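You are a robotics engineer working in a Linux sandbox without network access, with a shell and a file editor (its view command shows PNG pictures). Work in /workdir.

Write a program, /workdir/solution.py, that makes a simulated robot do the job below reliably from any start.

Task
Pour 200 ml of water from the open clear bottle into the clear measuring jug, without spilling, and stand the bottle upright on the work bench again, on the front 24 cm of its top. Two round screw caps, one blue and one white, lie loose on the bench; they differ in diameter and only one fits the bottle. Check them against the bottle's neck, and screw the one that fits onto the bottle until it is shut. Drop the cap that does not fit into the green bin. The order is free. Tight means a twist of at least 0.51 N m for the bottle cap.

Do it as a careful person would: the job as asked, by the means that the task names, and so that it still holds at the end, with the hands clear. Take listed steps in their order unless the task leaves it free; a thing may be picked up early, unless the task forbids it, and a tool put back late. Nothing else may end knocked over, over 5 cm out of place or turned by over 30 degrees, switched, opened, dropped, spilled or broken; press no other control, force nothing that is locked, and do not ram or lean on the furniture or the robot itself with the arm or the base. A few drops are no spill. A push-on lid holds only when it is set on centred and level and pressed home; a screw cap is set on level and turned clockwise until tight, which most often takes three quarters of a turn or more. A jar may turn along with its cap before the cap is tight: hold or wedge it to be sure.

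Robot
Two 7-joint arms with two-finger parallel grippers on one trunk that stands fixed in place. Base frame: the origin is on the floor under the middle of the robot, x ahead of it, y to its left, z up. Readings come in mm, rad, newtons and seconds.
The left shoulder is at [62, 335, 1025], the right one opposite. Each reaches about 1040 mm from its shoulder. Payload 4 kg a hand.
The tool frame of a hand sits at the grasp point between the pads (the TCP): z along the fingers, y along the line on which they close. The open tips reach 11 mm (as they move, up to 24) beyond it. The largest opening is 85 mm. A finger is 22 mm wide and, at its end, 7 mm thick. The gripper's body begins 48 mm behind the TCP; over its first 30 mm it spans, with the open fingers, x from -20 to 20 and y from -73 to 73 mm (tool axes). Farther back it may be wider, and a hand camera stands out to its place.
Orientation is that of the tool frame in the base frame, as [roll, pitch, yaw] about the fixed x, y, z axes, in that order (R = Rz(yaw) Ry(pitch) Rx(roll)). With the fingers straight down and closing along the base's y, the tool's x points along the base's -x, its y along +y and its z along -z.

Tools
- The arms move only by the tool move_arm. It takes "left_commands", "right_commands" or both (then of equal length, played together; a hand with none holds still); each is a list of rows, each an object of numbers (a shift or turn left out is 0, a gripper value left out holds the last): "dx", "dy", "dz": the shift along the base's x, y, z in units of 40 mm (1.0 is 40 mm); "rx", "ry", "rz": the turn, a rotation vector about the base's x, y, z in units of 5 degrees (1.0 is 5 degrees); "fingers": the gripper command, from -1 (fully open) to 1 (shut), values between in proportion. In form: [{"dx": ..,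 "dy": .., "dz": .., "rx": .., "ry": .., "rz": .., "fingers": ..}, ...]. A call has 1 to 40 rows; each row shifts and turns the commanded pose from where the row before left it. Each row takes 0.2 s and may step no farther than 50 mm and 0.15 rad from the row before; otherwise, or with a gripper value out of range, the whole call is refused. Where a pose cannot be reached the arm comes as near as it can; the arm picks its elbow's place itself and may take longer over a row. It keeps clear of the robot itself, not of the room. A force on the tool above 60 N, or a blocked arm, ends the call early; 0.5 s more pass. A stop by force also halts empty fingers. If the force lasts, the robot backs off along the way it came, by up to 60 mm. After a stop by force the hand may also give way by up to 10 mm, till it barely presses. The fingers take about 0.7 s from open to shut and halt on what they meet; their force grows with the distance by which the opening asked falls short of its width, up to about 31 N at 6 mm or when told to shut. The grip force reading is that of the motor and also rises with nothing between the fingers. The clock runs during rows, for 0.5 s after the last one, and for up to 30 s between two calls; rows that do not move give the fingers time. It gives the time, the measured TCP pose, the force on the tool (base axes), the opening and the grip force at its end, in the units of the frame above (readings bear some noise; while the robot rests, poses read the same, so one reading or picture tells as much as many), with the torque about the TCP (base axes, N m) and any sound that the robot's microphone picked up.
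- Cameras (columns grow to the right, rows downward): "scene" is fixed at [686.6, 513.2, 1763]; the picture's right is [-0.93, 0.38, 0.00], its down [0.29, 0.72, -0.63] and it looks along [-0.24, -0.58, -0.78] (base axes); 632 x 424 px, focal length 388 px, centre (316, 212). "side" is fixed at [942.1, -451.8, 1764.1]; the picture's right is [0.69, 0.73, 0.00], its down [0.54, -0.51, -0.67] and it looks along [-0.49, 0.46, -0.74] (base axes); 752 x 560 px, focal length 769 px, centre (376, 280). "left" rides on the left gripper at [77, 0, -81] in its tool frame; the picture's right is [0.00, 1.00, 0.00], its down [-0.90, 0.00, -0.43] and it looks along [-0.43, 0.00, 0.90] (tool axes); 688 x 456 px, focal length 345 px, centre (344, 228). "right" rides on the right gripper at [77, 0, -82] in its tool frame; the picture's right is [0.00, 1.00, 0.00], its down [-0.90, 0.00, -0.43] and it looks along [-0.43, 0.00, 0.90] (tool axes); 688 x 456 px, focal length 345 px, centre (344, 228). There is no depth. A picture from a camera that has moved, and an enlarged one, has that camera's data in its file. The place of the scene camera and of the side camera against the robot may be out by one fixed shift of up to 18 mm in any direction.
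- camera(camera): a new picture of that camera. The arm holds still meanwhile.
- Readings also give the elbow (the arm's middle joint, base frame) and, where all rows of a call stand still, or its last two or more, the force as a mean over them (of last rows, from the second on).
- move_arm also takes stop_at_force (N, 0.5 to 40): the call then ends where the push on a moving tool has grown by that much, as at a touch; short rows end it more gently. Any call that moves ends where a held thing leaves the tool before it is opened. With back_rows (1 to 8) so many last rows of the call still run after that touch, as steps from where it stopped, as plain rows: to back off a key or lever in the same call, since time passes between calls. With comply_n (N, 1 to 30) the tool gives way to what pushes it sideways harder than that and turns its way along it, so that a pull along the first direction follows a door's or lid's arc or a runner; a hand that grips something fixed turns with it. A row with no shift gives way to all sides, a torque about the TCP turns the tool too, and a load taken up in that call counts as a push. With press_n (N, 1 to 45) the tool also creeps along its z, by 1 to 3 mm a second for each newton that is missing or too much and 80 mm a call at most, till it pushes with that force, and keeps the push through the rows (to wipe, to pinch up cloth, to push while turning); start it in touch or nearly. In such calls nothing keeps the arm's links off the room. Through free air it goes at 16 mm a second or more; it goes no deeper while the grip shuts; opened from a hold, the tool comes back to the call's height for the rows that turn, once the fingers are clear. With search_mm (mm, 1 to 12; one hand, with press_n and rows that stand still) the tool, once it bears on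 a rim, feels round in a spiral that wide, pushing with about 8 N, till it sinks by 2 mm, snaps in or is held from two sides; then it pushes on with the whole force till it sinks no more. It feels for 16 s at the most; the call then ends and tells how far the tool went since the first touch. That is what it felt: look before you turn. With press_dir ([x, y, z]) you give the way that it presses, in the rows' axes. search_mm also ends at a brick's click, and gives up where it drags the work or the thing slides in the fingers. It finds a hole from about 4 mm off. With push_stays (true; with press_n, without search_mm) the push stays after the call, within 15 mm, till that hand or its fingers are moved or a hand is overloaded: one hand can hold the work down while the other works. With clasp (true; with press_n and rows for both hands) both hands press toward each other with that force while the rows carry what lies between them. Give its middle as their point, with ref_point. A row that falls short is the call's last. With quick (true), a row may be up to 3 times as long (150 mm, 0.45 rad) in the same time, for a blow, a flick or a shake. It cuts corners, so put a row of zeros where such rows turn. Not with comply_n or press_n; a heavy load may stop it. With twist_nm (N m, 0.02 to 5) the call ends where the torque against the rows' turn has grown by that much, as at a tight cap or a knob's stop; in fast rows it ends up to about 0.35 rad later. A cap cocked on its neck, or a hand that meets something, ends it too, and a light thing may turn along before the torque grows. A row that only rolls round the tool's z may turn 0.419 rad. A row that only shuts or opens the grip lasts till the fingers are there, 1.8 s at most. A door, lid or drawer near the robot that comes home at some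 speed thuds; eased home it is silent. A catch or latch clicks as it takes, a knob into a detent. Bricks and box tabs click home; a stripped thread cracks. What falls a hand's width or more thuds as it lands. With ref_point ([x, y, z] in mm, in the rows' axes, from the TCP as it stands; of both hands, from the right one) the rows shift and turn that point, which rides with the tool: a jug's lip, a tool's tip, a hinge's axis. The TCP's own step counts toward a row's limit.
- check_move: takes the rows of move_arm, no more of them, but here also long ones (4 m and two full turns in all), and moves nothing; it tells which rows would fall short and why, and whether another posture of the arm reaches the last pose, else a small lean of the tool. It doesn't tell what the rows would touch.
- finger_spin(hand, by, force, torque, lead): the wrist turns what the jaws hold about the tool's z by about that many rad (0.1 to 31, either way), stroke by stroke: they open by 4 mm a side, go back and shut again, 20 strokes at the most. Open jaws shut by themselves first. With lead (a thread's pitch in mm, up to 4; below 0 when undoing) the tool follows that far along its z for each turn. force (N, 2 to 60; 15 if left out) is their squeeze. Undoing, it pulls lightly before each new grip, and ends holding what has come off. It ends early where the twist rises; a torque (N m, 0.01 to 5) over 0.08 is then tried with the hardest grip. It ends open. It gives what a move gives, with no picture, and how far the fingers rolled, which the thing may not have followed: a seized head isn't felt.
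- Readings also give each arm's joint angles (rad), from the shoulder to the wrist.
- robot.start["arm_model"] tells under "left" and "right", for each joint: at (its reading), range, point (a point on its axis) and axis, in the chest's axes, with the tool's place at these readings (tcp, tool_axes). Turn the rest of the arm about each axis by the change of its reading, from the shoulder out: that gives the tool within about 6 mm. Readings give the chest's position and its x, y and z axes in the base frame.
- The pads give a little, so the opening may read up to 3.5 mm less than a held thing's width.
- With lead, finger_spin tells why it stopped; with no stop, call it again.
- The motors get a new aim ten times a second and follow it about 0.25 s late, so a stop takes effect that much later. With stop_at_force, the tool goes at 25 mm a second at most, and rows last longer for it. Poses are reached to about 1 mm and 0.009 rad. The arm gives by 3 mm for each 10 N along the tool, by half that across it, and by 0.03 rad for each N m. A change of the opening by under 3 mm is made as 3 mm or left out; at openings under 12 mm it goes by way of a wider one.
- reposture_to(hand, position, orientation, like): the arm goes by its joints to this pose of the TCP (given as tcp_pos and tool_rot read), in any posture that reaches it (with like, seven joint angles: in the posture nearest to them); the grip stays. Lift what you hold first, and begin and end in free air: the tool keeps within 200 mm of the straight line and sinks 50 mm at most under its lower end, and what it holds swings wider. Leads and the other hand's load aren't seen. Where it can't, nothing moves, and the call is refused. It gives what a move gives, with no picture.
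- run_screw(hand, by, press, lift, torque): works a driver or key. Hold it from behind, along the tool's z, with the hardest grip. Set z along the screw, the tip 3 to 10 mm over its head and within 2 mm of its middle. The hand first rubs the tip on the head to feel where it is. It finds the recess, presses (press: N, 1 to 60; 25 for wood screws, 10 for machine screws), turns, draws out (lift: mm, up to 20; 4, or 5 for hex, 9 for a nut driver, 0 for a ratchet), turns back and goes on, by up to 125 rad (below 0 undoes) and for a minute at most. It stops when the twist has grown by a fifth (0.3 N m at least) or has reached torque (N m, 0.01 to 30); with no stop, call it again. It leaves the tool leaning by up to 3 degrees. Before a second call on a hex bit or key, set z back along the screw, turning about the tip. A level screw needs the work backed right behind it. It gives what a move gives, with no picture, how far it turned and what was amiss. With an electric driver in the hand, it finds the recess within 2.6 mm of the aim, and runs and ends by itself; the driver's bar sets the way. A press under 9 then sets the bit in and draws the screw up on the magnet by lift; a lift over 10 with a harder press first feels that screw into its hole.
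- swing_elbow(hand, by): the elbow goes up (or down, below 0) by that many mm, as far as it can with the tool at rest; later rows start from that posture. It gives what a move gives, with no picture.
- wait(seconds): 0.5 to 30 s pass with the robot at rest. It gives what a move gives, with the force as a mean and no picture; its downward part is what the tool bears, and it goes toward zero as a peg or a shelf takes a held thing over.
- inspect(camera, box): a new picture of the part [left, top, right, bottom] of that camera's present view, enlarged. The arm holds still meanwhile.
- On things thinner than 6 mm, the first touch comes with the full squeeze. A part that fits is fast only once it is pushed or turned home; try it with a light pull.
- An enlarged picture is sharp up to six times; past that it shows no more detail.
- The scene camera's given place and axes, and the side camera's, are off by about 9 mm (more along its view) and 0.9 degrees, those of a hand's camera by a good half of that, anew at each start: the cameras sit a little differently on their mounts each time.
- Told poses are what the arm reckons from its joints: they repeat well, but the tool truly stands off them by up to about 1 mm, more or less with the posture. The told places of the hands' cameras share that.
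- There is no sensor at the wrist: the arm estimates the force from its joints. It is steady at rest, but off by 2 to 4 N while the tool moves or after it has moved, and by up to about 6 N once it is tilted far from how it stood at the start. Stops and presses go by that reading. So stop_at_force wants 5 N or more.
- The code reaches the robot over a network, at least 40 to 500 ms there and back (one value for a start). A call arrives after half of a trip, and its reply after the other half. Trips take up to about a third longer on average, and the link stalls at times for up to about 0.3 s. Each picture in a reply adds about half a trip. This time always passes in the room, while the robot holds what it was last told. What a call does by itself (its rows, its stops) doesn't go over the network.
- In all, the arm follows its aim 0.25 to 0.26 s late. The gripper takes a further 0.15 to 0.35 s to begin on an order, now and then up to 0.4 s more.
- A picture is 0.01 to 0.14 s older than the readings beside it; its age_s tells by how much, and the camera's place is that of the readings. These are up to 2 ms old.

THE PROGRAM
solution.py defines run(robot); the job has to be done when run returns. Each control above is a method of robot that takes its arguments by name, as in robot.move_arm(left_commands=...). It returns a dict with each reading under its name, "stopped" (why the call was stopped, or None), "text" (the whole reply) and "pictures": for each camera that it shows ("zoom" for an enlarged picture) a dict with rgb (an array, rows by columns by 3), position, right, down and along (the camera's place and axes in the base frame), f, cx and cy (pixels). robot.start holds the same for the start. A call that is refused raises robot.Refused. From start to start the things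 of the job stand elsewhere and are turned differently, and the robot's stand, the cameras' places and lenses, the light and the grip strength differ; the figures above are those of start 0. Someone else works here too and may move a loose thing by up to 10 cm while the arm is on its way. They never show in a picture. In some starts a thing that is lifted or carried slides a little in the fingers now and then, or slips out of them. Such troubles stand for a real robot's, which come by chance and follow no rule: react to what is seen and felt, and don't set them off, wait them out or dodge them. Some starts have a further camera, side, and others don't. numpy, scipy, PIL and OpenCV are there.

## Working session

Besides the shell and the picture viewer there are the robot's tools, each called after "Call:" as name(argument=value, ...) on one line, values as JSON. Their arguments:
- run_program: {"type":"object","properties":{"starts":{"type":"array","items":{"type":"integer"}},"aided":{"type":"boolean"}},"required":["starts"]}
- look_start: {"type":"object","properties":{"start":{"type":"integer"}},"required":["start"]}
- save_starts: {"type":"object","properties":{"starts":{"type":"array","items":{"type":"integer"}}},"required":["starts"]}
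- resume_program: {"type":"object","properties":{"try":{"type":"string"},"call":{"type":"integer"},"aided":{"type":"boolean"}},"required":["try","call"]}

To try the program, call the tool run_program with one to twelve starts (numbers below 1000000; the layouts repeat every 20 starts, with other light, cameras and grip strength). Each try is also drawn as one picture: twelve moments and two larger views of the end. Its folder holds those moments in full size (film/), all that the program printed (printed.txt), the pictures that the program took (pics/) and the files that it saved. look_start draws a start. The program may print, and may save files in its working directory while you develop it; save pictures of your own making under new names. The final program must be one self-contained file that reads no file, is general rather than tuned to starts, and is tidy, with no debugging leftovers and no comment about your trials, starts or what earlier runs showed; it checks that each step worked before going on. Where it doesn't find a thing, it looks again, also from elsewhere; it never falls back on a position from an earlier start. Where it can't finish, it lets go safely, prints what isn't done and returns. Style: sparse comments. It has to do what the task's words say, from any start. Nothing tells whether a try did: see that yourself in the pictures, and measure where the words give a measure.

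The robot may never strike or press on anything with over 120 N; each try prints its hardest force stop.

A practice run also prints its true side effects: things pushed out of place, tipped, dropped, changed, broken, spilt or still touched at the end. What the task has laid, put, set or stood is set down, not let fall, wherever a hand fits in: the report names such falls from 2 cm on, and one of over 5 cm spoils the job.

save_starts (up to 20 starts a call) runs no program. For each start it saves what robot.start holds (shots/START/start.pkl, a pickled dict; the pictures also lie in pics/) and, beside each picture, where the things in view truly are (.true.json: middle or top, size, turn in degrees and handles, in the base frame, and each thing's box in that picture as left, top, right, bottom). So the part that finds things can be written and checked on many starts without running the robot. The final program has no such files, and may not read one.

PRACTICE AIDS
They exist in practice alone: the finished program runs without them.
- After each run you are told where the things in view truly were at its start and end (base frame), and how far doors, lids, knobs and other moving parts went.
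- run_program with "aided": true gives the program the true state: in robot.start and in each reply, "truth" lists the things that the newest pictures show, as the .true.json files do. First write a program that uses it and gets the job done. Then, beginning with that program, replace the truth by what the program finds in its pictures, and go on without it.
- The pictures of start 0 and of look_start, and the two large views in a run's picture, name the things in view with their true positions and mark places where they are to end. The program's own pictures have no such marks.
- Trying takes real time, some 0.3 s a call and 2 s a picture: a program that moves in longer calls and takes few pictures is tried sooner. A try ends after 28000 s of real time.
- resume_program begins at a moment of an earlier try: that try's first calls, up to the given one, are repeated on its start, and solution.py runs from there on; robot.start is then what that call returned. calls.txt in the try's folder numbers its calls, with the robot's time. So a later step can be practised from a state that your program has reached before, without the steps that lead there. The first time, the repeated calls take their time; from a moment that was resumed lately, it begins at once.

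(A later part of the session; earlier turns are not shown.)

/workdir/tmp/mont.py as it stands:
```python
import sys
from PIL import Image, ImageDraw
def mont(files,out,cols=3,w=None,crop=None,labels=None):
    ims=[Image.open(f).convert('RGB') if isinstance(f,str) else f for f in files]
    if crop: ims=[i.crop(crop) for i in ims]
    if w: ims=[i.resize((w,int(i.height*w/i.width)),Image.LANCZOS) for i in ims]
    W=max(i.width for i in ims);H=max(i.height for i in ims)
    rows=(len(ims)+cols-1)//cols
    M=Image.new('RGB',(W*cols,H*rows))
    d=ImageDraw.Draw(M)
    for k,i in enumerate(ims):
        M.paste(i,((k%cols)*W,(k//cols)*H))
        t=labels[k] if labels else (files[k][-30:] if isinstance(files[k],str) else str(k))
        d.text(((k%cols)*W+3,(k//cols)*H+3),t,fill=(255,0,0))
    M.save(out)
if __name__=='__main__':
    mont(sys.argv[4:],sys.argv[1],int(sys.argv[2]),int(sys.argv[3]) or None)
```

```bash
cd /workdir; cat dev/p0_head.py dev/p1_view.py
```

```text
"""Pours 200 ml into the jug, stands the bottle, screws on the cap that fits and bins the other."""
import itertools
from collections import namedtuple
from functools import cached_property

import cv2
import numpy as np
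from scipy.ndimage import gaussian_filter1d
from scipy.optimize import least_squares
from scipy.spatial.transform import Rotation as Rot

UP = np.array([0.0, 0.0, 1.0])
FLAT = np.array([1.0, 1.0, 0.0])

WANTED_ML = 200
TIGHT_NM = 0.7
FRONT_STRIP = 240

# Sizes in mm.
BOTTLE_R, BOTTLE_H, NECK_R, COLLAR_R, COLLAR_Z = 36, 198, 18, 21, 180.5
BOTTLE_OUTLINE = (0, 133, 177, BOTTLE_H + 6), (BOTTLE_R, BOTTLE_R, COLLAR_R, COLLAR_R)
JUG_H, JUG_FOOT_R, JUG_RIM_R, JUG_WALL, JUG_FLOOR = 145, 50, 60, 2.2, 4
CAP_H = 16
BIN_HALF, BIN_H = np.array([80, 57.5]), 60


class Trouble(Exception):
    pass


def norm(v):
    return np.linalg.norm(v, axis=-1)


def unit(v):
    return v / np.maximum(norm(v), 1e-9)[..., None]


def rotv(v):
    return Rot.from_rotvec(v).as_matrix()


def logv(R):
    return Rot.from_matrix(R).as_rotvec()


def toward(heading):
    a = np.radians(heading)
    return np.stack([np.cos(a), np.sin(a), 0 * a], -1)


def bearing(v):
    return np.degrees(np.arctan2(v[1], v[0]))


def turned(degrees, axis=UP):
    return rotv(np.radians(degrees) * axis)


def aim(heading, dip, roll=0):
    """Tool axes with the fingers toward a heading and dipped below level; at roll 0 the camera is on top."""
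    z = toward(heading) * np.cos(np.radians(dip)) - UP * np.sin(np.radians(dip))
    y = toward(heading - 90)
    return turned(roll, z) @ np.column_stack([np.cross(y, z), y, z])


def circle(r, z, n=48):
    return r * toward(np.arange(n) * 360 / n) + z * UP


def grid(*axes):
    return np.stack(np.meshgrid(*axes, indexing='ij'), -1)


def span(half, step):
    return np.arange(-round(half / step), round(half / step) + 1) * step


def jug_radius(z):
    return JUG_FOOT_R + (JUG_RIM_R - JUG_FOOT_R) * z / JUG_H


class Pose(namedtuple('Pose', 'p R')):
    def __matmul__(self, other):
        return Pose(self.place(other.p), self.R @ other.R)

    @property
    def inverse(self):
        return Pose(-self.p @ self.R, self.R.T)

    def place(self, points):
        return self.p + points @ self.R.T

    def shifted(self, by):
        return Pose(self.p + by, self.R)

    def back(self, mm):
        return self.shifted(-mm * self.R[:, 2])

    def step_to(self, other):
        return other.p - self.p, logv(other.R @ self.R.T)

    def line_to(self, other, mm):
        """Even steps of at most mm that end at the other pose."""
        shift, turn = self.step_to(other)
        count = int(norm(shift) / mm) + 1
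        return [Pose(self.p + shift * k / count, rotv(turn * k / count) @ self.R) for k in range(1, count + 1)]


# ---------------------------------------------------------------- pictures

def sample(image, uv):
    """The image's values at these pixels; zero outside it."""
    flat = uv.reshape(-1, 2).astype(np.float32)
    padded = np.resize(flat, (len(flat) // 1024 + 1, 1024, 2))
    out = cv2.remap(image, padded, None, cv2.INTER_LINEAR)
    return out.reshape(-1, *image.shape[2:])[:len(flat)].reshape(uv.shape[:-1] + image.shape[2:])


def blur(image, sigma):
    return cv2.GaussianBlur(np.float32(image), (0, 0), sigma)


def camera_pose(picture):
    axes = np.column_stack([picture['right'], picture['down'], picture['along']])
    return Pose(np.array(picture['position'], float), Rot.from_matrix(axes).as_matrix())


class View:
    """A picture with its lens and the pose of its camera."""

    def __init__(self, picture, eye):
        self.picture, self.eye = picture, eye
        self.rgb = np.float32(picture['rgb'])
        self.f, self.centre = picture['f'], np.array([picture['cx'], picture['cy']]) - 0.5

    def within(self, frame):
        return View(self.picture, frame.inverse @ self.eye)

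    def project(self, P):
        q = (P - self.eye.p) @ self.eye.R
        return self.centre + self.f * q[..., :2] / np.maximum(q[..., 2:], 1e-3)

    def shows(self, P):
        uv = self.project(P)
        return ((uv > 1) & (uv < np.array(self.rgb.shape[1::-1]) - 2)).all(-1)

    def shows_lit(self, P):
        """Whether the points are in the picture and not behind anything as dark as the fingers."""
        return sample(self.rgb, self.project(P)).max(-1) > 85

    def box_round(self, P):
        uv = self.project(P)
        return np.r_[np.maximum(uv.min(0) - 6, 0), np.minimum(uv.max(0) + 6, self.rgb.shape[1::-1])]

    @cached_property
    def grain(self):
        """Direction of the edge at each pixel, as a doubled angle; faint edges count almost like strong ones."""
        smooth = blur(np.log(self.rgb + 12), 0.9)
        gy, gx = np.gradient(smooth, axis=(0, 1))
        power = (gx * gx + gy * gy).sum(2)
        field = np.dstack([(gx * gx - gy * gy).sum(2), (2 * gx * gy).sum(2)])
        return blur(field / (power + max(4 * np.percentile(power, 30), 6e-5))[..., None], 1.0)

    def tint(self, channel, others):
        own, rest = self.rgb[..., channel], self.rgb[..., others].max(2)
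        tint = blur((own - rest) / (own + rest + 20), 0.7)
        return tint - np.median(tint[self.rgb.sum(2) >= np.percentile(self.rgb.sum(2), 60)])

    @cached_property
    def blue(self):
        return np.clip(self.tint(2, [0]) / 0.15, 0, 1)

    @cached_property
    def green(self):
        return np.clip(self.tint(1, [0, 2]) / 0.06 - 0.7, 0, 1)

    @cached_property
    def white(self):
        return np.log(self.rgb.min(2) + 12) / 0.16

    def along(self, curve):
        """How well edges run along a curve [..., point, 3], at each of its points, from -1 to 1."""
        uv = self.project(curve)
        tx, ty = np.moveaxis(unit(np.gradient(uv, axis=-2)), -1, 0)
        field = sample(self.grain, uv)
        return field[..., 0] * (ty * ty - tx * tx) - field[..., 1] * 2 * tx * ty

    def edges_near(self, image, P, across, reach):
        """Steepest rise of the image within reach (px) of each point: its pixel, the way across, its slope."""
        uv = self.project(P)
        t = unit(self.project(P + 0.1 * across[0]) - uv)
        n = t[:, ::-1] * [1, -1]
        n *= np.sign(((self.project(P + 0.1 * across[1]) - uv) * n).sum(1))[:, None]
        steps = span(reach, 0.1)
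        q = uv[:, None] + n[:, None] * steps[:, None]
        rise = sample(image, q + 0.8 * n[:, None]) - sample(image, q - 0.8 * n[:, None])
        rise = rise if rise.ndim == 2 else norm(rise)
        top = np.maximum(rise - 0.8 * rise.max(1, keepdims=True), 1e-9)
        return uv + n * (top @ steps / top.sum(1))[:, None], n, rise.max(1) * self.shows(P)


def pad_edges():
    """Points on the edges of the open finger pads (tool axes), with the way along and toward the bright side."""
    lines = [((-11, 42.6, -18), (-11, 42.6, 6), (-1, 0, 0)), ((-7, 42.6, 11), (7, 42.6, 11), (0, 0, 1)),
             ((11, 45, 7.47), (11, 48, 7.47), (0, 0, 1)), ((11, 44, -24), (11, 44, 5), (0, 1, 0)),
             ((11, 45, -26.44), (11, 48, -26.44), (0, 0, 1)), ((11, 49.07, -24), (11, 49.07, -8), (0, -1, 0))]
    rows = [(P, unit(b - a), bright) for a, b, bright in np.array(lines)
            for P in np.linspace(a, b, max(5, int(norm(b - a) / 1.5)))]
    return np.moveaxis(np.concatenate([rows, np.multiply(rows, [1, -1, 1])]), 1, 0)


def mount_error(views, mount):
    """How a hand camera sits off its told mount, from the open finger pads that all its pictures show."""
    view = View(dict(views[0].picture, rgb=np.mean([v.rgb for v in views], 0)), mount)
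    grey = view.rgb.mean(2)
    P, *across = pad_edges()
    n = view.edges_near(grey, P, across, 1)[1]
    shifts = grid(span(12, 0.8), span(12, 0.8), span(18, 1.2)).reshape(-1, 3)
    uv = view.project(P - (shifts @ mount.R.T)[:, None])
    rise = sample(blur(grey, 1.5), uv + 1.5 * n) - sample(blur(grey, 1.5), uv - 1.5 * n)
    x = np.r_[shifts[np.clip(rise, -15, 15).sum(1).argmax()], 0, 0, 0, 0]

    def moved(x):
        view.eye = mount @ Pose(x[:3], rotv(x[3:6]))
        return view

    def misses(x):
        off = ((moved(x).project(P) - seen) * n).sum(1) + x[6] * np.clip(slope / 30, 0, 1)
        return np.r_[off * np.clip(slope / 8, 0, 1), x[3:6] / 0.03, x[6]]

    for reach in (4, 2.5, 2, 2):
        seen, n, slope = moved(x).edges_near(blur(grey, 0.7), P, across, reach)
        x = least_squares(misses, x, loss='cauchy', f_scale=0.25, x_scale=[1] * 3 + [0.01] * 3 + [1]).x
    if np.median(abs(misses(x))) > 0.5:
        raise Trouble('a hand camera does not show the fingers where they should be')
    return Pose(x[:3], rotv(x[3:6]))


def outline_score(views, curves):
    return sum(v.along(curves).mean(-1) for v in views)


def climb(score, start, steps, rounds=3):
    """Refines a guess on ever finer grids; returns it with its score."""
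    best = np.array(start, float)
    for k in range(rounds):
        tries = best + grid(*[span(3, 1) * s / 2.5 ** k if s else [0] for s in steps]).reshape(-1, len(best))
        scores = score(tries)
        best = tries[scores.argmax()]
    return best, scores.max()


def area(centre, half, step):
    half = np.broadcast_to(half, 2)
    return centre + grid(span(half[0], step), span(half[1], step), [0]).reshape(-1, 3)


def fit_disc(views, top, r, free):
    """Fits a circle [x, y, z, r, tilt about x, about y] to the edges near it; free lists what may change."""
    x = np.r_[top, r, 0, 0]
    out = circle(1, 0, 72)

    def misses(values):
        x[free] = values
        rim = Pose(x[:3], rotv([*x[4:], 0])).place(x[3] * out)
        return np.concatenate([((v.project(rim) - uv) * n).sum(1) * np.clip(slope / 12, 0, 1)
                               for v, (uv, n, slope) in zip(views, seen)])

    for reach in (2.5, 1.2, 0.8):
        rim = Pose(x[:3], rotv([*x[4:], 0])).place(x[3] * out)
        seen = [v.edges_near(blur(v.rgb, 0.7), rim, (np.cross(UP, out), out),
                             max(reach * v.f / norm(v.eye.p - x[:3]), 1.5)) for v in views]
        x[free] = least_squares(misses, x[free], loss='cauchy', f_scale=0.4, x_scale='jac').x
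    return Pose(x[:3], rotv([*x[4:], 0])), x[3]
```

```bash
cd /workdir; cat dev/p2_things.py
```

```text
# ---------------------------------------------------------------- the things on the bench

class Thing:
    """Something that stands on the bench with its foot there.

    MARKS are the points that a picture must show, LEAST is the lowest score of a picture that does,
    and POSTS make up the body: (offset along the yaw, heights, radii).
    """

    foot, yaw = None, 0.0

    def __init__(self, name):
        self.name = name

    def gap(self, P):
        gaps = []
        for offset, heights, radii in self.POSTS:
            q = P - self.foot - offset * toward(self.yaw)
            gaps.append(corner_gap(norm(q[..., :2]) - np.interp(q[..., 2], heights, radii), q[..., 2] - heights[-1]))
        return np.min(gaps, 0)

    def marks(self):
        return Pose(self.foot, turned(self.yaw)).place(self.MARKS)

    def refine(self, views, foot):
        return climb(lambda feet: self.score(views, feet), foot, (1.5, 1.5, 0))

    def search(self, views, places):
        """Moves the thing to the place where the views show it best, if they show it at all."""
        scores = np.concatenate([self.score(views, part) for part in np.array_split(places, len(places) // 3000 + 1)])
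        foot, score = self.refine(views, places[scores.argmax()])
        if score < self.LEAST * max(sum(v.shows(foot + self.MARKS).mean() for v in views), 2):
            return False
        self.foot = foot
        return True


def corner_gap(a, b):
    return np.hypot(np.maximum(a, 0), np.maximum(b, 0)) + np.minimum(np.maximum(a, b), 0)


class Bottle(Thing):
    POSTS = [(0, *BOTTLE_OUTLINE)]
    MARKS = circle(COLLAR_R - 1.8, COLLAR_Z, 24)
    SKIN = np.concatenate([circle(np.interp(z, *BOTTLE_OUTLINE), z, 16) for z in np.linspace(0, BOTTLE_H, 16)])
    LEAST = 0.18

    def score(self, views, feet):
        """How much the thin blue collar stands out."""
        ring = feet[:, None] + self.MARKS
        total = 0
        for v in views:
            uv = v.project(ring)
            across = unit(np.gradient(uv, axis=-2))[..., ::-1] * [1, -1] * (v.f / norm(ring - v.eye.p))[..., None]
            blue = [sample(v.blue, uv + across * mm) for mm in (-5.5, -0.7, 0.7, 5.5)]
            total = total + np.maximum((blue[1] + blue[2]) / 2 - np.maximum(blue[0], blue[3]), -0.2).mean(-1)
        return total


class Jug(Thing):
    """Its yaw points to the handle."""

    POSTS = [(0, (0, JUG_H), (JUG_FOOT_R, JUG_RIM_R)), (-54, (110, JUG_H), (5, 19)),
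             (70, (0, 140), (15, 15)), (90, (0, 140), (15, 15))]
    MARKS = np.concatenate([circle(JUG_RIM_R, JUG_H, 16), circle(JUG_FOOT_R, 0, 16)])
    LEAST = 0.28

    def score(self, views, feet):
        rim = outline_score(views, feet[:, None] + circle(JUG_RIM_R - 1, JUG_H, 32))
        floor = outline_score(views, feet[:, None] + circle(jug_radius(JUG_FLOOR) - JUG_WALL, JUG_FLOOR, 32))
        heights = np.linspace(10, JUG_H - 10, 8)[:, None]
        flanks = 0
        for v, sign in itertools.product(views, (1, -1)):
            to_eye = (v.eye.p - feet) * FLAT
            cos = (jug_radius(v.eye.p[2] - feet[:, 2]) / norm(to_eye))[:, None]
            out = unit(to_eye) * cos + sign * np.cross(UP, unit(to_eye)) * np.sqrt(np.maximum(1 - cos ** 2, 0))
            line = feet[:, None] + out[:, None] * jug_radius(heights) + heights * UP
            flanks = flanks + v.along(line).mean(-1) * (cos[:, 0] < 0.9)
        return (rim + floor + flanks / 2) / 3

    def search(self, views, places):
        if not super().search(views, places):
            return False
        handle_and_spout = [((64, 10, 133), (86, 10, 133)), ((95, 10, 45), (95, 10, 120)),
                            ((-54, 24, JUG_H), (-68, 7, JUG_H))]
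        lines = np.array([np.linspace(*ends, 8) * [1, side, 1] for ends in handle_and_spout for side in (1, -1)])
        self.yaw = max(range(0, 360, 2), key=lambda yaw: outline_score(views, self.foot + lines @ turned(yaw).T).sum())
        return True


class Cap(Thing):
    POSTS = [(0, (0, CAP_H), (25, 25))]
    MARKS = circle(24, CAP_H, 16)
    SKIN = circle(24, 0, 16)
    LEAST = 0.35

    def __init__(self, colour):
        super().__init__(colour + ' cap')
        self.colour, self.radii = colour, (20.5, 23.5)

    def score(self, views, feet):
        top = feet[:, None] + CAP_H * UP
        total = 0
        for v in views:
            inside, outside = (np.sort(sample(getattr(v, self.colour), v.project(top + circle(r, 0, 12))))
                               for r in (14, 34))
            rim = np.max([v.along(top + circle(r, 0, 24)).mean(-1) for r in self.radii], 0)
            total = total + rim * np.clip(2 * (inside[:, 2] - outside[:, 6]), 0, 1)
        return total

    def measure(self, views):
        """Measures the radius and returns the height of what the cap lies on."""
        top, r = fit_disc(views, self.foot + CAP_H * UP, 22, [0, 1, 2, 3])
        self.radii = (r,)
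        return top.p[2] - CAP_H


class Bin(Thing):
    CORNERS = np.array([[1, 1, 1], [-1, 1, 1], [-1, -1, 1], [1, -1, 1]]) * np.r_[BIN_HALF - 1, BIN_H]
    RIM = np.linspace(CORNERS, np.roll(CORNERS, 1, 0), 12, axis=1)[:, 1:-1]
    MARKS = RIM.reshape(-1, 3) * [0.9, 0.88, 1]
    LEAST = 0.35

    def from_wall(self, P):
        """Level distance from the wall; below zero inside."""
        q = abs(((P - self.foot) @ turned(self.yaw))[..., :2]) - (BIN_HALF - 2)
        return corner_gap(q[..., 0], q[..., 1])

    def gap(self, P):
        return corner_gap(abs(self.from_wall(P)) - 2, P[..., 2] - self.foot[2] - BIN_H)

    def score(self, views, feet):
        rim, inside = self.RIM @ turned(self.yaw).T, self.MARKS @ turned(self.yaw).T
        total = 0
        for v in views:
            sides = v.along(feet[:, None, None] + rim).mean(2)
            green = sample(v.green, v.project(feet[:, None] + inside)).mean(1)
            total = total + np.minimum(sides[:, ::2].mean(1), sides[:, 1::2].mean(1)) * green ** 2
        return total

    def search(self, views, places):
        tops = places + BIN_H * UP
        showing = sum(v.shows_lit(tops) for v in views)
        green = sum(sample(v.green, v.project(tops)) for v in views) > 0.7 * np.maximum(showing, 1)
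        rows = len(np.unique(places[:, 0]))
        count, labels = cv2.connectedComponents(np.uint8(green).reshape(rows, -1))
        if count < 2:
            return False
        patch = places[labels.ravel() == np.bincount(labels.ravel())[1:].argmax() + 1]
        centre, size, angle = cv2.minAreaRect(np.float32(patch[:, :2]))
        before, tries = self.yaw, []
        for self.yaw in angle + 90 * (size[0] < size[1]) + span(8, 2):
            foot, score = self.refine(views, np.r_[centre, patch[0, 2]])
            tries.append((score, self.yaw, tuple(foot)))
        score, yaw, foot = max(tries)
        if score < self.LEAST * 2:
            self.yaw = before
            return False
        self.foot, self.yaw = np.array(foot), yaw
        return True


class Bench:
    """The bench and what is known of the things on it."""

    def __init__(self, middle):
        self.middle, self.edge = middle, None
        self.bottle, self.jug, self.bin = Bottle('bottle'), Jug('jug'), Bin('green bin')
        self.caps = [Cap('blue'), Cap('white')]
        self.things = [self.bottle, self.jug, self.bin, *self.caps]

    @property
    def z(self):
        return self.middle[2]

    @property
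    def standing(self):
        return [thing for thing in self.things if thing.foot is not None]

    @property
    def ceiling(self):
        """Height over which nothing stands."""
        return self.z + (JUG_H if self.bottle.foot is None else BOTTLE_H + 6) + 18

    def places(self):
        return area(self.middle, (280, 540), 3)

    def measure(self, views):
        self.middle[2] = np.mean([cap.measure(views) for cap in self.caps])
        for thing in self.things:
            thing.foot = thing.refine(views, np.r_[thing.foot[:2], self.z])[0]
        xs = np.arange(200, min(thing.foot[0] for thing in self.things))
        self.edge = xs[outline_score(views, grid(xs, span(300, 10), [self.z])[:, :, 0]).argmax()]

    def gap(self, P, skip=None):
        """Least distance of the points from the things, and from the equipment behind the front strip."""
        behind, up = P[:, 0] - self.edge, P[:, 2] - self.z
        low_gear = corner_gap(FRONT_STRIP + 25 - behind, up - np.where(self.bin.from_wall(P) < 90, BIN_H, 100))
        gaps = [low_gear[self.bin.from_wall(P) > 0], corner_gap(440 - behind, 200 - up)]
        return np.concatenate(gaps + [thing.gap(P) for thing in self.standing if thing is not skip]).min()

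    def share_shown(self, view, thing):
        marks = thing.marks()
        rays = np.linspace(marks, view.eye.p, 40)[1:]
        hidden = [(other.gap(rays) < 2).any(0) for other in self.standing if other not in (thing, self.jug)]
        return (view.shows_lit(marks) & ~np.any(hidden, 0)).mean()

    def missed(self, view, target, trusted=()):
        """The target, or a thing near it, if the view should show it in its place and does not."""
        for thing in sorted(self.standing, key=lambda thing: thing is not target):
            share = self.share_shown(view, thing)
            expected = share > 0.8 and norm(thing.foot - target.foot) < 300 and thing not in trusted
            if thing is target or expected:
                if thing.refine([view], thing.foot)[1] < thing.LEAST * max(share, 0.6):
                    return thing
        return None


def millilitres(level):
    r0, r1 = jug_radius(JUG_FLOOR) - JUG_WALL, jug_radius(level) - JUG_WALL
    return np.pi / 3000 * (level - JUG_FLOOR) * (r0 * r0 + r0 * r1 + r1 * r1)


class Gauge:
    """Reads the water in the jug from close-ups, against one taken from the same place while it was empty."""

    LEVELS = np.arange(JUG_FLOOR - 8, 56, 0.2)

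    def __init__(self, empty, foot):
        self.empty = empty
        to_eye = empty.eye.p - foot
        self.facing = bearing(to_eye)
        near = toward(self.facing + span(75, 3))
        sides = toward(self.facing + np.array([[1], [-1]]) * np.degrees(np.arccos(55 / norm(to_eye[:2]))))
        heights = np.linspace(8, 45, 20)[:, None]
        curves = [(circle(jug_radius(JUG_FLOOR) - JUG_WALL, JUG_FLOOR, 96), 2), (near * (JUG_FOOT_R - 0.5) + 0.4 * UP, 1)]
        curves += [(out * (jug_radius(heights) + dr) + heights * UP, 0.3) for out in sides for dr in (0.3, -JUG_WALL)]

        def score(feet):
            return sum(empty.along(feet[:, None] + curve).mean(-1) * weight for curve, weight in curves) / 4.2

        places = np.concatenate([area(foot + dz * UP, 7, 0.4) for dz in (-1.5, 0, 1.5)])
        self.foot, self.fit = climb(score, places[score(places).argmax()], (0.6, 0.6, 0.3))

    def wall(self, angles):
        radii = jug_radius(self.LEVELS) - JUG_WALL
        return self.foot + toward(self.facing + angles) * radii[:, None, None] + self.LEVELS[:, None, None] * UP

    def read(self, view):
        """Millilitres up to the level where a new edge runs round the wall and the changed part of it ends."""
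        change = blur(np.log(view.rgb + 12) - np.log(self.empty.rgb + 12), 1.3)
        change = abs(change - np.median(change, (0, 1))).max(2)
        change = np.clip(change / max(3 * np.percentile(change, 35), 0.02) - 0.6, 0, 1)
        changed = sample(change, view.project(self.wall(180 + span(60, 1)))).mean(1)
        ring = self.wall(span(180, 2))
        edge = (view.along(ring) - 0.7 * np.maximum(self.empty.along(ring), 0)).mean(1)
        score = gaussian_filter1d(edge, 4) - 7 * gaussian_filter1d(changed, 6, order=1)
        if score.max() < 0.05:
            return 0.0
        top = np.maximum(score - 0.7 * score.max(), 0) * (abs(self.LEVELS - self.LEVELS[score.argmax()]) < 4)
        return max(millilitres(top @ self.LEVELS / top.sum()), 0.0)
```

```bash
cd /workdir; cat dev/p3_arm.py
```

```text
# ---------------------------------------------------------------- the arms

def block(*limits):
    """Points on the faces of a box."""
    P = grid(*[np.linspace(lo, hi, int((hi - lo) / 16) + 2) for lo, hi in limits]).reshape(-1, 3)
    return P[(np.isclose(P, P.min(0)) | np.isclose(P, P.max(0))).any(1)]


HAND = np.concatenate([
    block((-11, 11), (43, 55), (-28, 11)), block((-11, 11), (-55, -43), (-28, 11)), block((-11, 11), (-36, 36), (22, 23)),
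    block((-19, 19), (-74, 74), (-92, -28)), block((-55, -30), (-20, 20), (-118, -82)),
    block((62, 96), (-22, 22), (-113, -83)), block((33, 77), (-45, 45), (-165, -143)),
    *[circle(38 if z > -240 else 50, z, 12) for z in range(-100, -370, -20)]])

# Poses above the bench with joint angles for them, given for the left arm; the right one mirrors it.
STATIONS = {'down': ((430, 300, 1200), (0, 90, -60), (0.1, 0.16, -0.05, 1.2, 0.0, 1.8, 0.95)),
            'level': ((470, 270, 1200), (-75, 10, 0), (-0.45, 0.3, 0.09, 1.85, 1.85, -1.75, -0.9))}


class Arm:
    def __init__(self, robot, side, readings):
        self.robot, self.side, self.readings = robot, side, readings
        self.mirror = 1 if side == 'left' else -1
        model = readings['arm_model'][side]
        shoulder, elbow, wrist = np.array(model['point'])[[1, 3, 5]]
        self.shoulder = readings['chest position'] + shoulder @ np.array(readings['chest axes'])
        self.upper, self.fore, self.hand = norm(np.array([elbow - shoulder, wrist - elbow, model['tcp'] - wrist]))
        self.goal = self.pose
        self.mount = self.pose.inverse @ camera_pose(self.call('camera', camera=side)['pictures'][side])
        self.mount_error = Pose(np.zeros(3), np.eye(3))
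        self.posture, self.way_out = 'down', []
        self.load = self.load_pose = None

    def call(self, tool, **arguments):
        try:
            reply = getattr(self.robot, tool)(**arguments)
        except self.robot.Refused as refusal:
            raise Trouble(f'{tool} was refused: {refusal}')
        self.readings.update(reply)
        return reply

    def reading(self, name):
        return np.array(self.readings[f'{self.side}_{name}'])

    @property
    def pose(self):
        return Pose(self.reading('tcp_pos'), Rot.from_euler('xyz', self.reading('tool_rot')).as_matrix())

    @property
    def body(self):
        return HAND if self.load is None else np.concatenate([HAND, self.load_pose.place(self.load.SKIN)])

    def holding(self, pose):
        """The tool's pose that gives the load this pose."""
        return pose @ self.load_pose.inverse

    def look(self, box=None, settle=True):
        if settle:
            self.call('wait', seconds=0.5)
        if box is None:
            picture = self.call('camera', camera=self.side)['pictures'][self.side]
        else:
            picture = self.call('inspect', camera=self.side, box=[round(v) for v in box.tolist()])['pictures']['zoom']
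        return View(picture, camera_pose(picture) @ self.mount_error)

    def calibrate(self, views):
        self.mount_error = mount_error(views, self.mount)
        for view in views:
            view.eye = view.eye @ self.mount_error

    def strain(self, pose):
        """1 if the pose is too far out for the arm, -1 if it is too near, else 0."""
        wrist = pose.back(self.hand).p - self.shoulder
        d, out = norm(wrist), unit(wrist)
        if not 290 < d < self.upper + self.fore - 25:
            return 1 if d > 290 else -1
        along = (d ** 2 + self.upper ** 2 - self.fore ** 2) / (2 * d)
        elbow = out * along + unit(UP - out * out[2]) * np.sqrt(self.upper ** 2 - along ** 2)
        return int(unit(wrist - elbow) @ pose.R[:, 2] < np.cos(1.96))

    def lifted(self, pose, height):
        """The pose raised until hand and load are over the height, and shifted into reach."""
        pose = pose.shifted(UP * max(0, height - pose.place(self.body)[:, 2].min()))
        inward = unit((self.shoulder - pose.back(self.hand).p) * FLAT)
        for _ in range(25):
            pose = pose.shifted(8 * inward * self.strain(pose))
        return pose

    def vantage(self, target, heading):
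        """A pose from which the camera looks down on the target, if possible from that side of it."""
        eye = target + 380 * UP + 130 * toward(heading)
        for _ in range(40):
            along = unit(target + 40 * UP - eye)
            right = unit(np.cross(along, toward(heading)))
            pose = Pose(eye, np.column_stack([right, np.cross(along, right), along])) @ self.mount.inverse
            eye = eye + 10 * unit((self.shoulder - eye) * FLAT) * self.strain(pose)
        return pose

    def rows(self, path, mm, rad):
        rows = []
        for start, end in zip([self.goal, *path], path):
            shift, turn = start.step_to(end)
            count = int(max(norm(shift) / mm, norm(turn) / rad)) + 1
            step = np.r_[shift / 40, np.degrees(turn) / 5] / count
            rows += [dict(zip(('dx', 'dy', 'dz', 'rx', 'ry', 'rz'), step.tolist()))] * count
        return rows

    def reaches(self, path):
        reply = self.call('check_move', **{self.side + '_commands': self.rows(path, 1000, 1.5)})
        return 'every row is in reach' in reply['text']

    def route(self, way):
        """A path to the first of these poses from which the others are in reach; the tool may spin the long way."""
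        end, (shift, turn) = way[0], self.goal.step_to(way[0])
        spin = -2 * np.pi * np.sign(turn @ self.goal.R[:, 2]) * UP
        paths = [[end]]
        if self.posture == 'down':
            paths.append([Pose(self.goal.p + shift * k, rotv(turn * k) @ self.goal.R @ rotv(spin * k))
                          for k in (0.25, 0.5, 0.75, 1)])
        return next((path for path in paths if self.reaches(path + way[1:])), None)

    def push(self, rows, **options):
        for first in range(0, len(rows), 40):
            reply = self.call('move_arm', **{self.side + '_commands': rows[first:first + 40]}, **options)
            if reply['stopped']:
                break
        return reply

    def follow(self, path, mm=45, rad=0.14, **options):
        if isinstance(self.load, Bottle):
            mm, rad = min(mm, 25), min(rad, 0.08)
        stopped = self.push(self.rows(path, mm, rad), **options)['stopped']
        shift, turn = self.pose.step_to(path[-1])
        if stopped or norm(shift) > 8 or norm(turn) > 0.06:
            self.goal = self.pose
            raise Trouble(f'the {self.side} hand did not get there: {stopped or "out of reach"}')
        self.goal = path[-1]

    def enter(self, pose):
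        """A slow step down among the things, to be retraced by leave."""
        self.way_out.append(self.goal)
        self.follow([pose], mm=20, stop_at_force=14)

    def leave(self, height):
        """Retraces the way in and rises until hand and load are over the height."""
        path = self.way_out[::-1] or [self.goal]
        self.way_out = []
        self.follow(path + [self.lifted(path[-1], height)], mm=30)

    def touch_down(self, depth):
        """Lowers the hand by up to depth; tells whether something stopped it."""
        stopped = self.push(self.rows([self.goal.shifted(-depth * UP)], 3, 1), stop_at_force=8)['stopped']
        self.goal = self.pose
        return bool(stopped)

    def fingers(self, command):
        self.push([{'fingers': command}])
        return float(self.reading('grip_width'))

    def park(self, posture=None):
        posture = posture or self.posture
        (x, y, z), (heading, dip, roll), joints = STATIONS[posture]
        pose = Pose(np.array([x, y * self.mirror, z], float), aim(heading * self.mirror, dip, roll * self.mirror))
        if posture != self.posture:
            self.park()
        path = self.route([pose]) if posture == self.posture else None
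        if path is None:
            if isinstance(self.load, Bottle):
                raise Trouble('the bottle cannot be carried back upright')
            self.call('reposture_to', hand=self.side, position=pose.p.tolist(), like=list(joints),
                      orientation=Rot.from_matrix(pose.R).as_euler('xyz').tolist())
            self.goal, self.posture = self.pose, posture
        self.follow(path or [pose])
```

```bash
cd /workdir; cat dev/p4_job.py; cat dev/p9_dev.py; cat tmp/lg3.py
```

```text
# ---------------------------------------------------------------- the job

class Job:
    def __init__(self, robot):
        readings = dict(robot.start)
        self.left, self.right = self.arms = [Arm(robot, side, readings) for side in ('left', 'right')]
        self.bench = Bench(np.array([600, -30, self.left.shoulder[2] - 145]))
        self.fitting = self.spare = None
        self.poured, self.neck_held = 0.0, False

    # Looking

    def views_round(self, arm, target, sides=(-80, 0, 80)):
        views = []
        for side in sides:
            path = arm.route([arm.vantage(target, bearing(target - arm.shoulder) + side * arm.mirror)])
            if path:
                arm.follow(path)
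                views.append(arm.look())
        return views

    def views_of_bench(self, arm, shift):
        return [view for y in (-170, 170)
                for view in self.views_round(arm, self.bench.middle + [shift - 60, y * arm.mirror, 0], (-60, 60))]

    def survey(self):
        bench, views = self.bench, []
        for arm in self.arms:
            own = [arm.look(settle=False)]
            own += self.views_round(arm, bench.middle + [-60, 190 * arm.mirror, 0], (-110, -40, 40, 110))
            arm.park()
            arm.calibrate(own)
            views += own
        for shift in (80, -80, None):
            missing = [thing.name for thing in bench.things if thing.foot is None and not thing.search(views, bench.places())]
            if not missing:
                break
            if shift is None:
                raise Trouble('not found: ' + ', '.join(missing))
            views = []
            for arm in self.arms:
                views += self.views_of_bench(arm, shift)
                arm.park()
        bench.measure(views)

    def compare_caps(self):
        """The cap that fits is the one whose wall just goes over the neck, and so ends flush with the collar."""
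        self.fitting, self.spare = sorted(self.bench.caps, key=lambda cap: abs(cap.radii[0] - COLLAR_R))
        print(f'The neck is {2 * NECK_R} mm wide with a {2 * COLLAR_R} mm collar: '
              f'the {self.fitting.name} ({2 * self.fitting.radii[0]:.0f} mm) fits, '
              f'the {self.spare.name} ({2 * self.spare.radii[0]:.0f} mm) does not.')

    def withdraw(self, arm):
        arm.leave(self.bench.ceiling)
        arm.park()

    def look_again(self, thing):
        """Looks for the thing round its last place, then all over the bench; tells whether it is seen."""
        free = [arm for arm in self.arms if not (arm is self.right and self.neck_held)]
        for arm in free:
            self.withdraw(arm)
        scout = min(free, key=lambda arm: (arm.posture != 'down', arm.load is not None, norm(thing.foot - arm.shoulder)))
        posture = scout.posture
        if posture != 'down':
            scout.park('down')
        found = (thing.search(self.views_round(scout, thing.foot), area(thing.foot, 190, 2.5))
                 or thing.search(self.views_of_bench(scout, 0), self.bench.places()))
        scout.park(posture)
        return found

    # Getting to things

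    def plan(self, arm, options, skip):
        """The clearest and cheapest of the options (cost, pose, run-up): a path to above it, and the way down."""
        rated = []
        for cost, pose, run_up in sorted(options, key=lambda option: option[0]):
            if sum(total < cost for total, _ in rated) > 5:
                break
            near = pose.back(run_up)
            if arm.strain(pose) or arm.strain(near):
                continue
            way = [arm.lifted(near, self.bench.ceiling), near, pose]
            gap = min(self.bench.gap(np.concatenate([step.place(arm.body) for step in start.line_to(end, 30)]), skipped)
                      for start, end, skipped in ((way[0], near, None), (near, pose, skip)))
            if gap > 3:
                rated.append((cost + max(0, 25 - gap) ** 2 / 8, way))
        for fresh in (False, True):
            for _, way in sorted(rated, key=lambda item: item[0])[:12]:
                path = arm.route(way)
                if path:
                    return path, way
            arm.park()
        raise Trouble(f'the {arm.side} hand has no clear way')

    def approach(self, arm, thing, options, skip=None):
        """Brings the hand to one of the options' poses at the thing, looking before every step; returns the views."""
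        trusted = []
        for _ in range(6):
            path, (high, near, pose) = self.plan(arm, options(), skip)
            arm.follow(path)
            planned, views = thing.foot, []
            for step in high.line_to(near, 80) + (near.line_to(pose, 55) if near.p is not pose.p else []):
                views.append(arm.look())
                missed = self.bench.missed(views[-1], thing, trusted)
                if missed:
                    break
                thing.foot = thing.refine(views, thing.foot)[0]
                arm.enter(step.shifted(thing.foot - planned))
            else:
                return views
            before = missed.foot
            if not self.look_again(missed) and missed is thing:
                break
            if norm(missed.foot - before) < 6:
                trusted.append(missed)
        raise Trouble(f'the {thing.name} is not to be seen')

    def take(self, arm, thing, width):
        if abs(arm.fingers(1) + 1 - width) > 4:
            arm.fingers(-1)
            raise Trouble(f'the fingers did not close on the {thing.name}')
        heading = bearing(arm.pose.R[:, 1]) + 90
        arm.load, arm.load_pose = thing, arm.pose.inverse @ Pose(thing.foot, turned(heading))
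        arm.load_from, thing.foot = thing.foot, None

    def let_go(self, arm, command=-1):
        arm.load.foot = np.r_[(arm.pose @ arm.load_pose).p[:2], self.bench.z]
        arm.load = None
        arm.fingers(command)

    # The bottle and the jug

    def grasps_of_bottle(self, best, height, dip, foot):
        return [(abs(turn) / 3 + 2 * steeper + (100 - run_up) / 10, Pose(foot + height * UP, aim(best + turn, dip + steeper)), run_up)
                for turn in span(48, 8) for steeper in (0, 8) for run_up in (100, 75)]

    def take_bottle(self):
        arm, bottle = self.left, self.bench.bottle
        if arm.posture != 'level':
            arm.park('level')
        self.approach(arm, bottle, lambda: self.grasps_of_bottle(-65, 106, 10, bottle.foot), bottle)
        self.take(arm, bottle, 2 * BOTTLE_R)
        arm.way_out = []
        arm.follow([arm.goal.shifted(15 * UP)], mm=8)
        self.check_bottle()
        arm.follow([arm.goal.shifted(UP * (self.bench.ceiling - self.bench.z - 15))])
        self.check_bottle()

    def check_bottle(self):
        """Notes where the collar now is in the hand."""
        arm, bottle = self.left, self.bench.bottle
        view = arm.look().within(arm.pose @ arm.load_pose)
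        slid, score = climb(lambda feet: bottle.score([view], feet), np.zeros(3), (3, 1, 3), 4)
        DBG('bottle in hand', slid, score, arm.reading('grip_width'))

    def face_jug(self):
        """Brings the right camera low down in front of the jug."""
        arm, jug = self.right, self.bench.jug

        def options():
            for heading, distance in itertools.product(range(20, 111, 10), (265, 245)):
                R = aim(heading, 43, 180)
                eye = jug.foot + 95 * UP - distance * toward(heading)
                yield abs(heading - 50) / 3 + (265 - distance) / 2, Pose(eye - R @ arm.mount.p, R), 0

        self.approach(arm, jug, options)

    def pouring_poses(self, heading):
        """The tool's pose at each tilt of the bottle, with its lip over the jug and as low as is safe."""
        arm, jug = self.left, self.bench.jug
        lip = np.array([0, -NECK_R, BOTTLE_H])

        def pose(tilt, height):
            R = turned(tilt, toward(heading)) @ turned(heading)
            return arm.holding(Pose(jug.foot + 25 * toward(heading + 90) + height * UP - R @ lip, R))

        tilts = range(0, 111, 10)
        heights = [next((height for height in range(JUG_H + 40, 420, 5)
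                         if self.bench.gap(pose(tilt, height).place(arm.body)) > 20), 420) for tilt in tilts]
        return lambda tilt: pose(tilt, np.interp(tilt, tilts, heights))

    def over_jug(self):
        """Carries the bottle over the jug and tilts it, though not so far that it runs."""
        arm = self.left
        for heading in (-30, -45, -60, -15, -75, 0):
            pose = self.pouring_poses(heading)
            way = [arm.lifted(pose(tilt), self.bench.ceiling) for tilt in (0, 20, 40, 55)]
            if arm.reaches(way + [pose(tilt) for tilt in (60, 70, 80, 90, 98)]):
                arm.follow(way[:1])
                arm.way_out = way[:-1]
                arm.follow(way[1:])
                return pose
        raise Trouble('the bottle cannot be tilted over the jug')

    def pour(self):
        bench, left, right = self.bench, self.left, self.right
        if left.load is None:
            self.face_jug()
            self.take_bottle()
        for _ in range(3):
            if not right.way_out:
                self.face_jug()
            pose = self.over_jug()
            view = right.look()
            if bench.missed(view, bench.jug, bench.things) is None:
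                break
            self.look_again(bench.jug)
        else:
            raise Trouble('the jug is not to be seen')
        left.way_out.append(left.goal)
        left.follow([pose(60), pose(66)], mm=12, rad=0.04)
        box = view.box_round(bench.jug.foot + np.concatenate([circle(52, 0), circle(55, 55)]))
        gauge = Gauge(right.look(box), bench.jug.foot)
        DBG('gauge', gauge.foot, gauge.fit)
        if gauge.fit < 0.25:
            raise Trouble('the foot of the jug is not clear to see')
        self.run_water(pose, lambda: gauge.read(right.look(box, settle=False)))
        left.follow([pose(70), pose(60)], rad=0.05)
        print(f'Poured {self.poured:.0f} ml.')

    def run_water(self, pose, read):
        """Tilts in steps. What a step sets free runs out with a lag, so that is counted as pending."""
        arm, ml_per_degree, lag = self.left, 21.5, 3.0
        tilt, pending = 66.0, 0.0
        for _ in range(4):
            while self.poured < WANTED_ML - 5 and tilt < 100:
                began = arm.readings['time_s']
                step = np.clip(0.7 * (WANTED_ML + 10 - self.poured - pending) / ml_per_degree, 0, 2)
                tilt, pending = tilt + step, pending + step * ml_per_degree
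                arm.follow([pose(tilt)], rad=0.02)
                seen = read()
                run_out = pending * (1 - np.exp((began - arm.readings['time_s']) / lag))
                pending -= run_out
                if self.poured > 90:
                    seen = np.clip((seen + self.poured + run_out) / 2, self.poured + run_out / 3, self.poured + run_out + 15)
                self.poured = min(seen, self.poured + 80)
                DBG('pour', round(tilt, 2), round(self.poured), round(pending), arm.readings['time_s'])
            arm.follow([pose(tilt - 8)], rad=0.05)
            arm.call('wait', seconds=2.5)
            self.poured = read()
            DBG('still', self.poured)
            if self.poured > WANTED_ML - 8 or tilt >= 100:
                break
            arm.follow([pose(tilt)], rad=0.02)

    def spots_for_bottle(self):
        """Places on the front strip with room for both hands to work on the cap."""
        bench, arm = self.bench, self.left
        for x, y in itertools.product((80, 110, 140, 170), range(100, 381, 20)):
            spot = np.array([bench.edge + x, y, bench.z])
            room = min(thing.gap(spot + 8 * UP) for thing in bench.standing)
            if room > BOTTLE_R + 20 and not arm.strain(Pose(spot + 270 * UP, aim(0, 90))):
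                yield max(0, 140 - room) + abs(x - 110) / 5 + abs(y - 260) / 8, spot

    def stand_bottle(self):
        bench, arm = self.bench, self.left
        if arm.load is None:
            return
        arm.leave(bench.ceiling)
        self.withdraw(self.right)
        self.check_bottle()
        options = [(cost + abs(heading + 75) / 3, arm.holding(Pose(spot + 18 * UP, turned(heading))), 0)
                   for cost, spot in self.spots_for_bottle() for heading in (-75, -60, -90)]
        path, (high, low, _) = self.plan(arm, options, None)
        arm.follow(path)
        arm.follow([low], stop_at_force=14)
        if not arm.touch_down(26):
            raise Trouble('the bottle did not meet the bench')
        DBG('touch', (arm.pose @ arm.load_pose).p)
        arm.follow([arm.goal.shifted(0.5 * UP)])
        self.let_go(arm)
        arm.follow([arm.goal.back(90)], mm=25)
        seen = bench.missed(arm.look(), bench.bottle, bench.things) is None
        self.withdraw(arm)
        if not seen and not self.look_again(bench.bottle):
            raise Trouble('the bottle is not seen standing')

    # The caps

    def take_cap(self, cap, leans):
        arm = self.left
        if arm.posture != 'down':
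            arm.park('down')

        def options():
            outward = bearing(cap.foot - arm.shoulder)
            for turn, lean in itertools.product(span(150, 15), leans):
                R, tilt = aim(outward + turn, 90 - lean), np.radians(abs(lean))
                height = 3 + 8.8 * np.cos(tilt) + 11 * np.sin(tilt)
                yield abs(turn) / 15 + abs(lean), Pose(cap.foot + height * UP - 14 * R[:, 2], R), 90

        self.approach(arm, cap, options, cap)
        self.take(arm, cap, 2 * cap.radii[0] + 1)
        self.check_cap()
        arm.leave(self.bench.ceiling)
        self.check_cap()

    def check_cap(self):
        arm, cap = self.left, self.left.load
        view = arm.look().within(arm.pose @ arm.load_pose)
        slid, score = climb(lambda feet: cap.score([view], feet), np.zeros(3), (2, 0.5, 2))
        top, _ = fit_disc([view], slid + CAP_H * UP, cap.radii[0], [0, 1, 2, 4, 5])
        DBG('cap in hand', slid, score, top.p, np.degrees(logv(top.R)), arm.reading('grip_width'))

    def shut_bottle(self):
        bench, left, right, bottle = self.bench, self.left, self.right, self.bench.bottle
        self.take_cap(self.fitting, (0,))
        left.park()
        right.park('level')
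        self.approach(right, bottle, lambda: self.grasps_of_bottle(70, 85, 15, bottle.foot), bottle)
        DBG('holder', right.fingers(1))
        self.neck_held = True

        def options():
            outward = bearing(bottle.foot - left.shoulder)
            for turn in span(120, 15):
                yield abs(turn - 45) / 15, left.holding(Pose(bottle.foot + (BOTTLE_H + 75) * UP, turned(outward + turn))), 0

        path, (high, _, _) = self.plan(left, options(), None)
        left.follow(path)
        view = left.look()
        bottle.foot, score = bottle.refine([view], bottle.foot)
        DBG('neck', bottle.foot, score)
        self.check_cap()
        R = (left.goal @ left.load_pose).R
        left.follow([left.holding(Pose(bottle.foot + (BOTTLE_H + 8) * UP, R))], mm=15)
        DBG('touch', left.touch_down(22), (left.pose @ left.load_pose).p - bottle.foot)
        left.look()
        reply = left.push([{}] * 3, press_n=10, search_mm=5)
        DBG('search', reply['text'][:300], (left.pose @ left.load_pose).p - bottle.foot)
        left.look()
        for _ in range(2):
            reply = left.call('finger_spin', hand='left', by=12, force=25, torque=TIGHT_NM, lead=3)
            DBG('spin', reply['stopped'], reply['fingers rolled'], reply['strokes'], (left.pose @ left.load_pose).p - bottle.foot, left.reading('ft_torque'))
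        left.goal, left.load = left.pose, None
        left.fingers(-1)
        left.look()
        left.follow([left.goal.shifted(50 * UP)])
        left.look()
        self.withdraw(left)
        right.fingers(-1)
        self.neck_held = False
        right.follow([right.way_out.pop(), right.way_out.pop()], mm=25)
        right.look()
        self.withdraw(right)

    def bin_spare_cap(self):
        arm, box = self.left, self.bench.bin
        self.take_cap(self.spare, span(36, 6))

        def options():
            outward = bearing(box.foot - arm.shoulder)
            for along, turn, lean in itertools.product((-25, 0, 25), span(120, 15), (0, 10, 20, 30)):
                R = turned(-lean, toward(outward + 90)) @ aim(outward + turn, 90)
                cap = box.foot + along * toward(box.yaw) + (15 + lean / 3) * UP
                yield abs(along) / 8 + abs(turn) / 20 + lean / 3, Pose(cap - R @ arm.load_pose.p, R), 90

        self.approach(arm, box, options)
        self.let_go(arm, -0.5)
        arm.leave(self.bench.ceiling)
        arm.fingers(-1)
        arm.look()
        arm.park()


def run(robot):
    job = Job(robot)
    job.survey()
    job.compare_caps()
    job.pour()
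    job.stand_bottle()
    job.shut_bottle()
    job.bin_spare_cap()


# ================= development logging (not part of the final program)
import pickle, sys, time, traceback
np.set_printoptions(precision=1, suppress=True, linewidth=200, legacy='1.25')
LOG = dict(views=[], calls=[], notes=[])
TRUTH, NOW = {}, {}
NAME = {'bottle': 'water bottle', 'jug': 'measuring jug', 'green bin': 'passed bin', 'blue cap': 'bottle cap', 'white cap': 'canister cap'}
def DBG(*a):
    LOG['notes'].append((NOW.get('time_s'), len(LOG['calls']), ' '.join(str(round(x, 2)) if isinstance(x, float) else str(x) for x in a)))
def where():
    f, names = sys._getframe(2), []
    while f:
        if isinstance(f.f_locals.get('self'), Job): names.append(f.f_code.co_name)
        f = f.f_back
    return '/'.join(names[::-1])
_call, _look, _run, _missed, _again, _survey = Arm.call, Arm.look, run, Bench.missed, Job.look_again, Job.survey
def call(self, tool, **a):
    t0 = time.time()
    try:
        r = _call(self, tool, **a)
    except Trouble as e:
        DBG('refused', e); raise
    NOW.update({k: v for k, v in r.items() if k not in ('pictures', 'truth')})
    for t in r.get('truth', []): TRUTH[t['name']] = t
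    LOG['calls'].append((tool, self.side, where(), a, {k: v for k, v in r.items() if k != 'pictures'}, time.time() - t0))
    if r.get('stopped'): DBG('stopped', where(), r['stopped'])
    return r
def look(self, box=None, settle=True):
    v = _look(self, box, settle)
    LOG['views'].append(dict(view=v, tag=where(), side=self.side, truth=dict(TRUTH), now=dict(NOW), zoom=box is not None))
    return v
def err(t):
    if NAME[t.name] not in TRUTH or t.foot is None: return t.foot
    T = TRUTH[NAME[t.name]]
    return (t.foot[:2] - T['centre'][:2] + (14.5 * toward(T['yaw'])[:2] if t.name == 'jug' else 0))
def missed(self, view, target, trusted=()):
    m = _missed(self, view, target, trusted)
    if m: DBG('MISSED', where(), m.name, self.share_shown(view, m), m.refine([view], m.foot)[1], 'err', err(m), 'view', len(LOG['views']) - 1)
    return m
def again(self, thing, *a, **k):
    r = _again(self, thing, *a, **k); DBG('looked again', thing.name, r, thing.foot, 'err', err(thing)); return r
def survey(self):
    _survey(self); b = self.bench
    DBG('survey', b.z, b.edge, *[f'{t.name} {err(t)}' for t in b.things], b.jug.yaw, b.bin.yaw, [c.radii[0].round(1) for c in b.caps])
Arm.call, Arm.look, Bench.missed, Job.look_again, Job.survey = call, look, missed, again, survey
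if DRY:
    def dry(self, pose, read):
        self.poured = 200
    Job.run_water = dry
def run(robot):
    t0 = time.time()
    try:
        _run(robot)
    except Exception:
        print(traceback.format_exc()[-900:]); DBG('CRASH', traceback.format_exc())
    finally:
        for e in LOG['views']:
            v = e.pop('view'); e['picture'], e['eye'] = v.picture, tuple(v.eye)
        DBG('real', round(time.time() - t0), {n: round(sum(c[5] for c in LOG['calls'] if c[0] == n)) for n in {c[0] for c in LOG['calls']}})
        pickle.dump(LOG, open('log.pkl', 'wb'))
        open('notes.txt', 'w').write('\n'.join(f'{t} #{n} {s}' for t, n, s in LOG['notes']) + '\n')
import pickle,sys,glob,time,os,json
sys.path.insert(0,'/workdir/tmp')
from mont import mont
from PIL import Image
for f in sorted(glob.glob('/workdir/dev/p[0-8]_*.py')): exec(compile(open(f).read(),f,'exec'))
np.set_printoptions(precision=2,suppress=True,linewidth=220)
NAME={'bottle':'water bottle','jug':'measuring jug','green bin':'passed bin','blue cap':'bottle cap','white cap':'canister cap'}
def truth(k):
    T={}
    for f in glob.glob(f'/workdir/shots/{k%20}/pics/*.true.json'):
        d=json.load(open(f))
        for t in (d if isinstance(d,list) else d.get('things',d)): T[t['name']]=t
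    return T
def foot_of(T,name):
    t=T[NAME[name]]; return np.r_[t['centre'][:2],880]-(14.5*toward(t['yaw']) if name=='jug' else 0)
def im(v,flip=False):
    a=v.rgb if hasattr(v,'rgb') else v
    return Image.fromarray(np.ascontiguousarray(np.clip(a[::-1,::-1] if flip else a,0,255).astype('uint8')))
def draw(v,curves,scale=1,flip=False,box=None,col=(255,0,0)):
    a=np.clip(v.rgb,0,255).astype('uint8'); o=np.zeros(2)
    if box is not None: box=np.array(box).astype(int); a=a[box[1]:box[3],box[0]:box[2]]; o=np.array(box[:2])
    a=cv2.resize(a,None,fx=scale,fy=scale,interpolation=cv2.INTER_CUBIC)
    for c in curves:
        for u in (v.project(c).reshape(-1,2)+.5-o)*scale-.5:
            if abs(u).max()<1e4: cv2.circle(a,tuple(np.round(u).astype(int).tolist()),1,col,-1)
    return im(a,flip)
def load(run):
    d=pickle.load(open(f'/workdir/runs/{run}/log.pkl','rb')); vs=[]
    for e in d['views']:
        v=View(e['picture'],Pose(*e['eye'])); v.tag,v.side,v.truth,v.now,v.zoom=e['tag'],e['side'],e['truth'],e['now'],e['zoom']; vs.append(v)
    return vs,d['calls']
def tool(now,s): return Pose(np.array(now[s+'_tcp_pos']),Rot.from_euler('xyz',now[s+'_tool_rot']).as_matrix())
```

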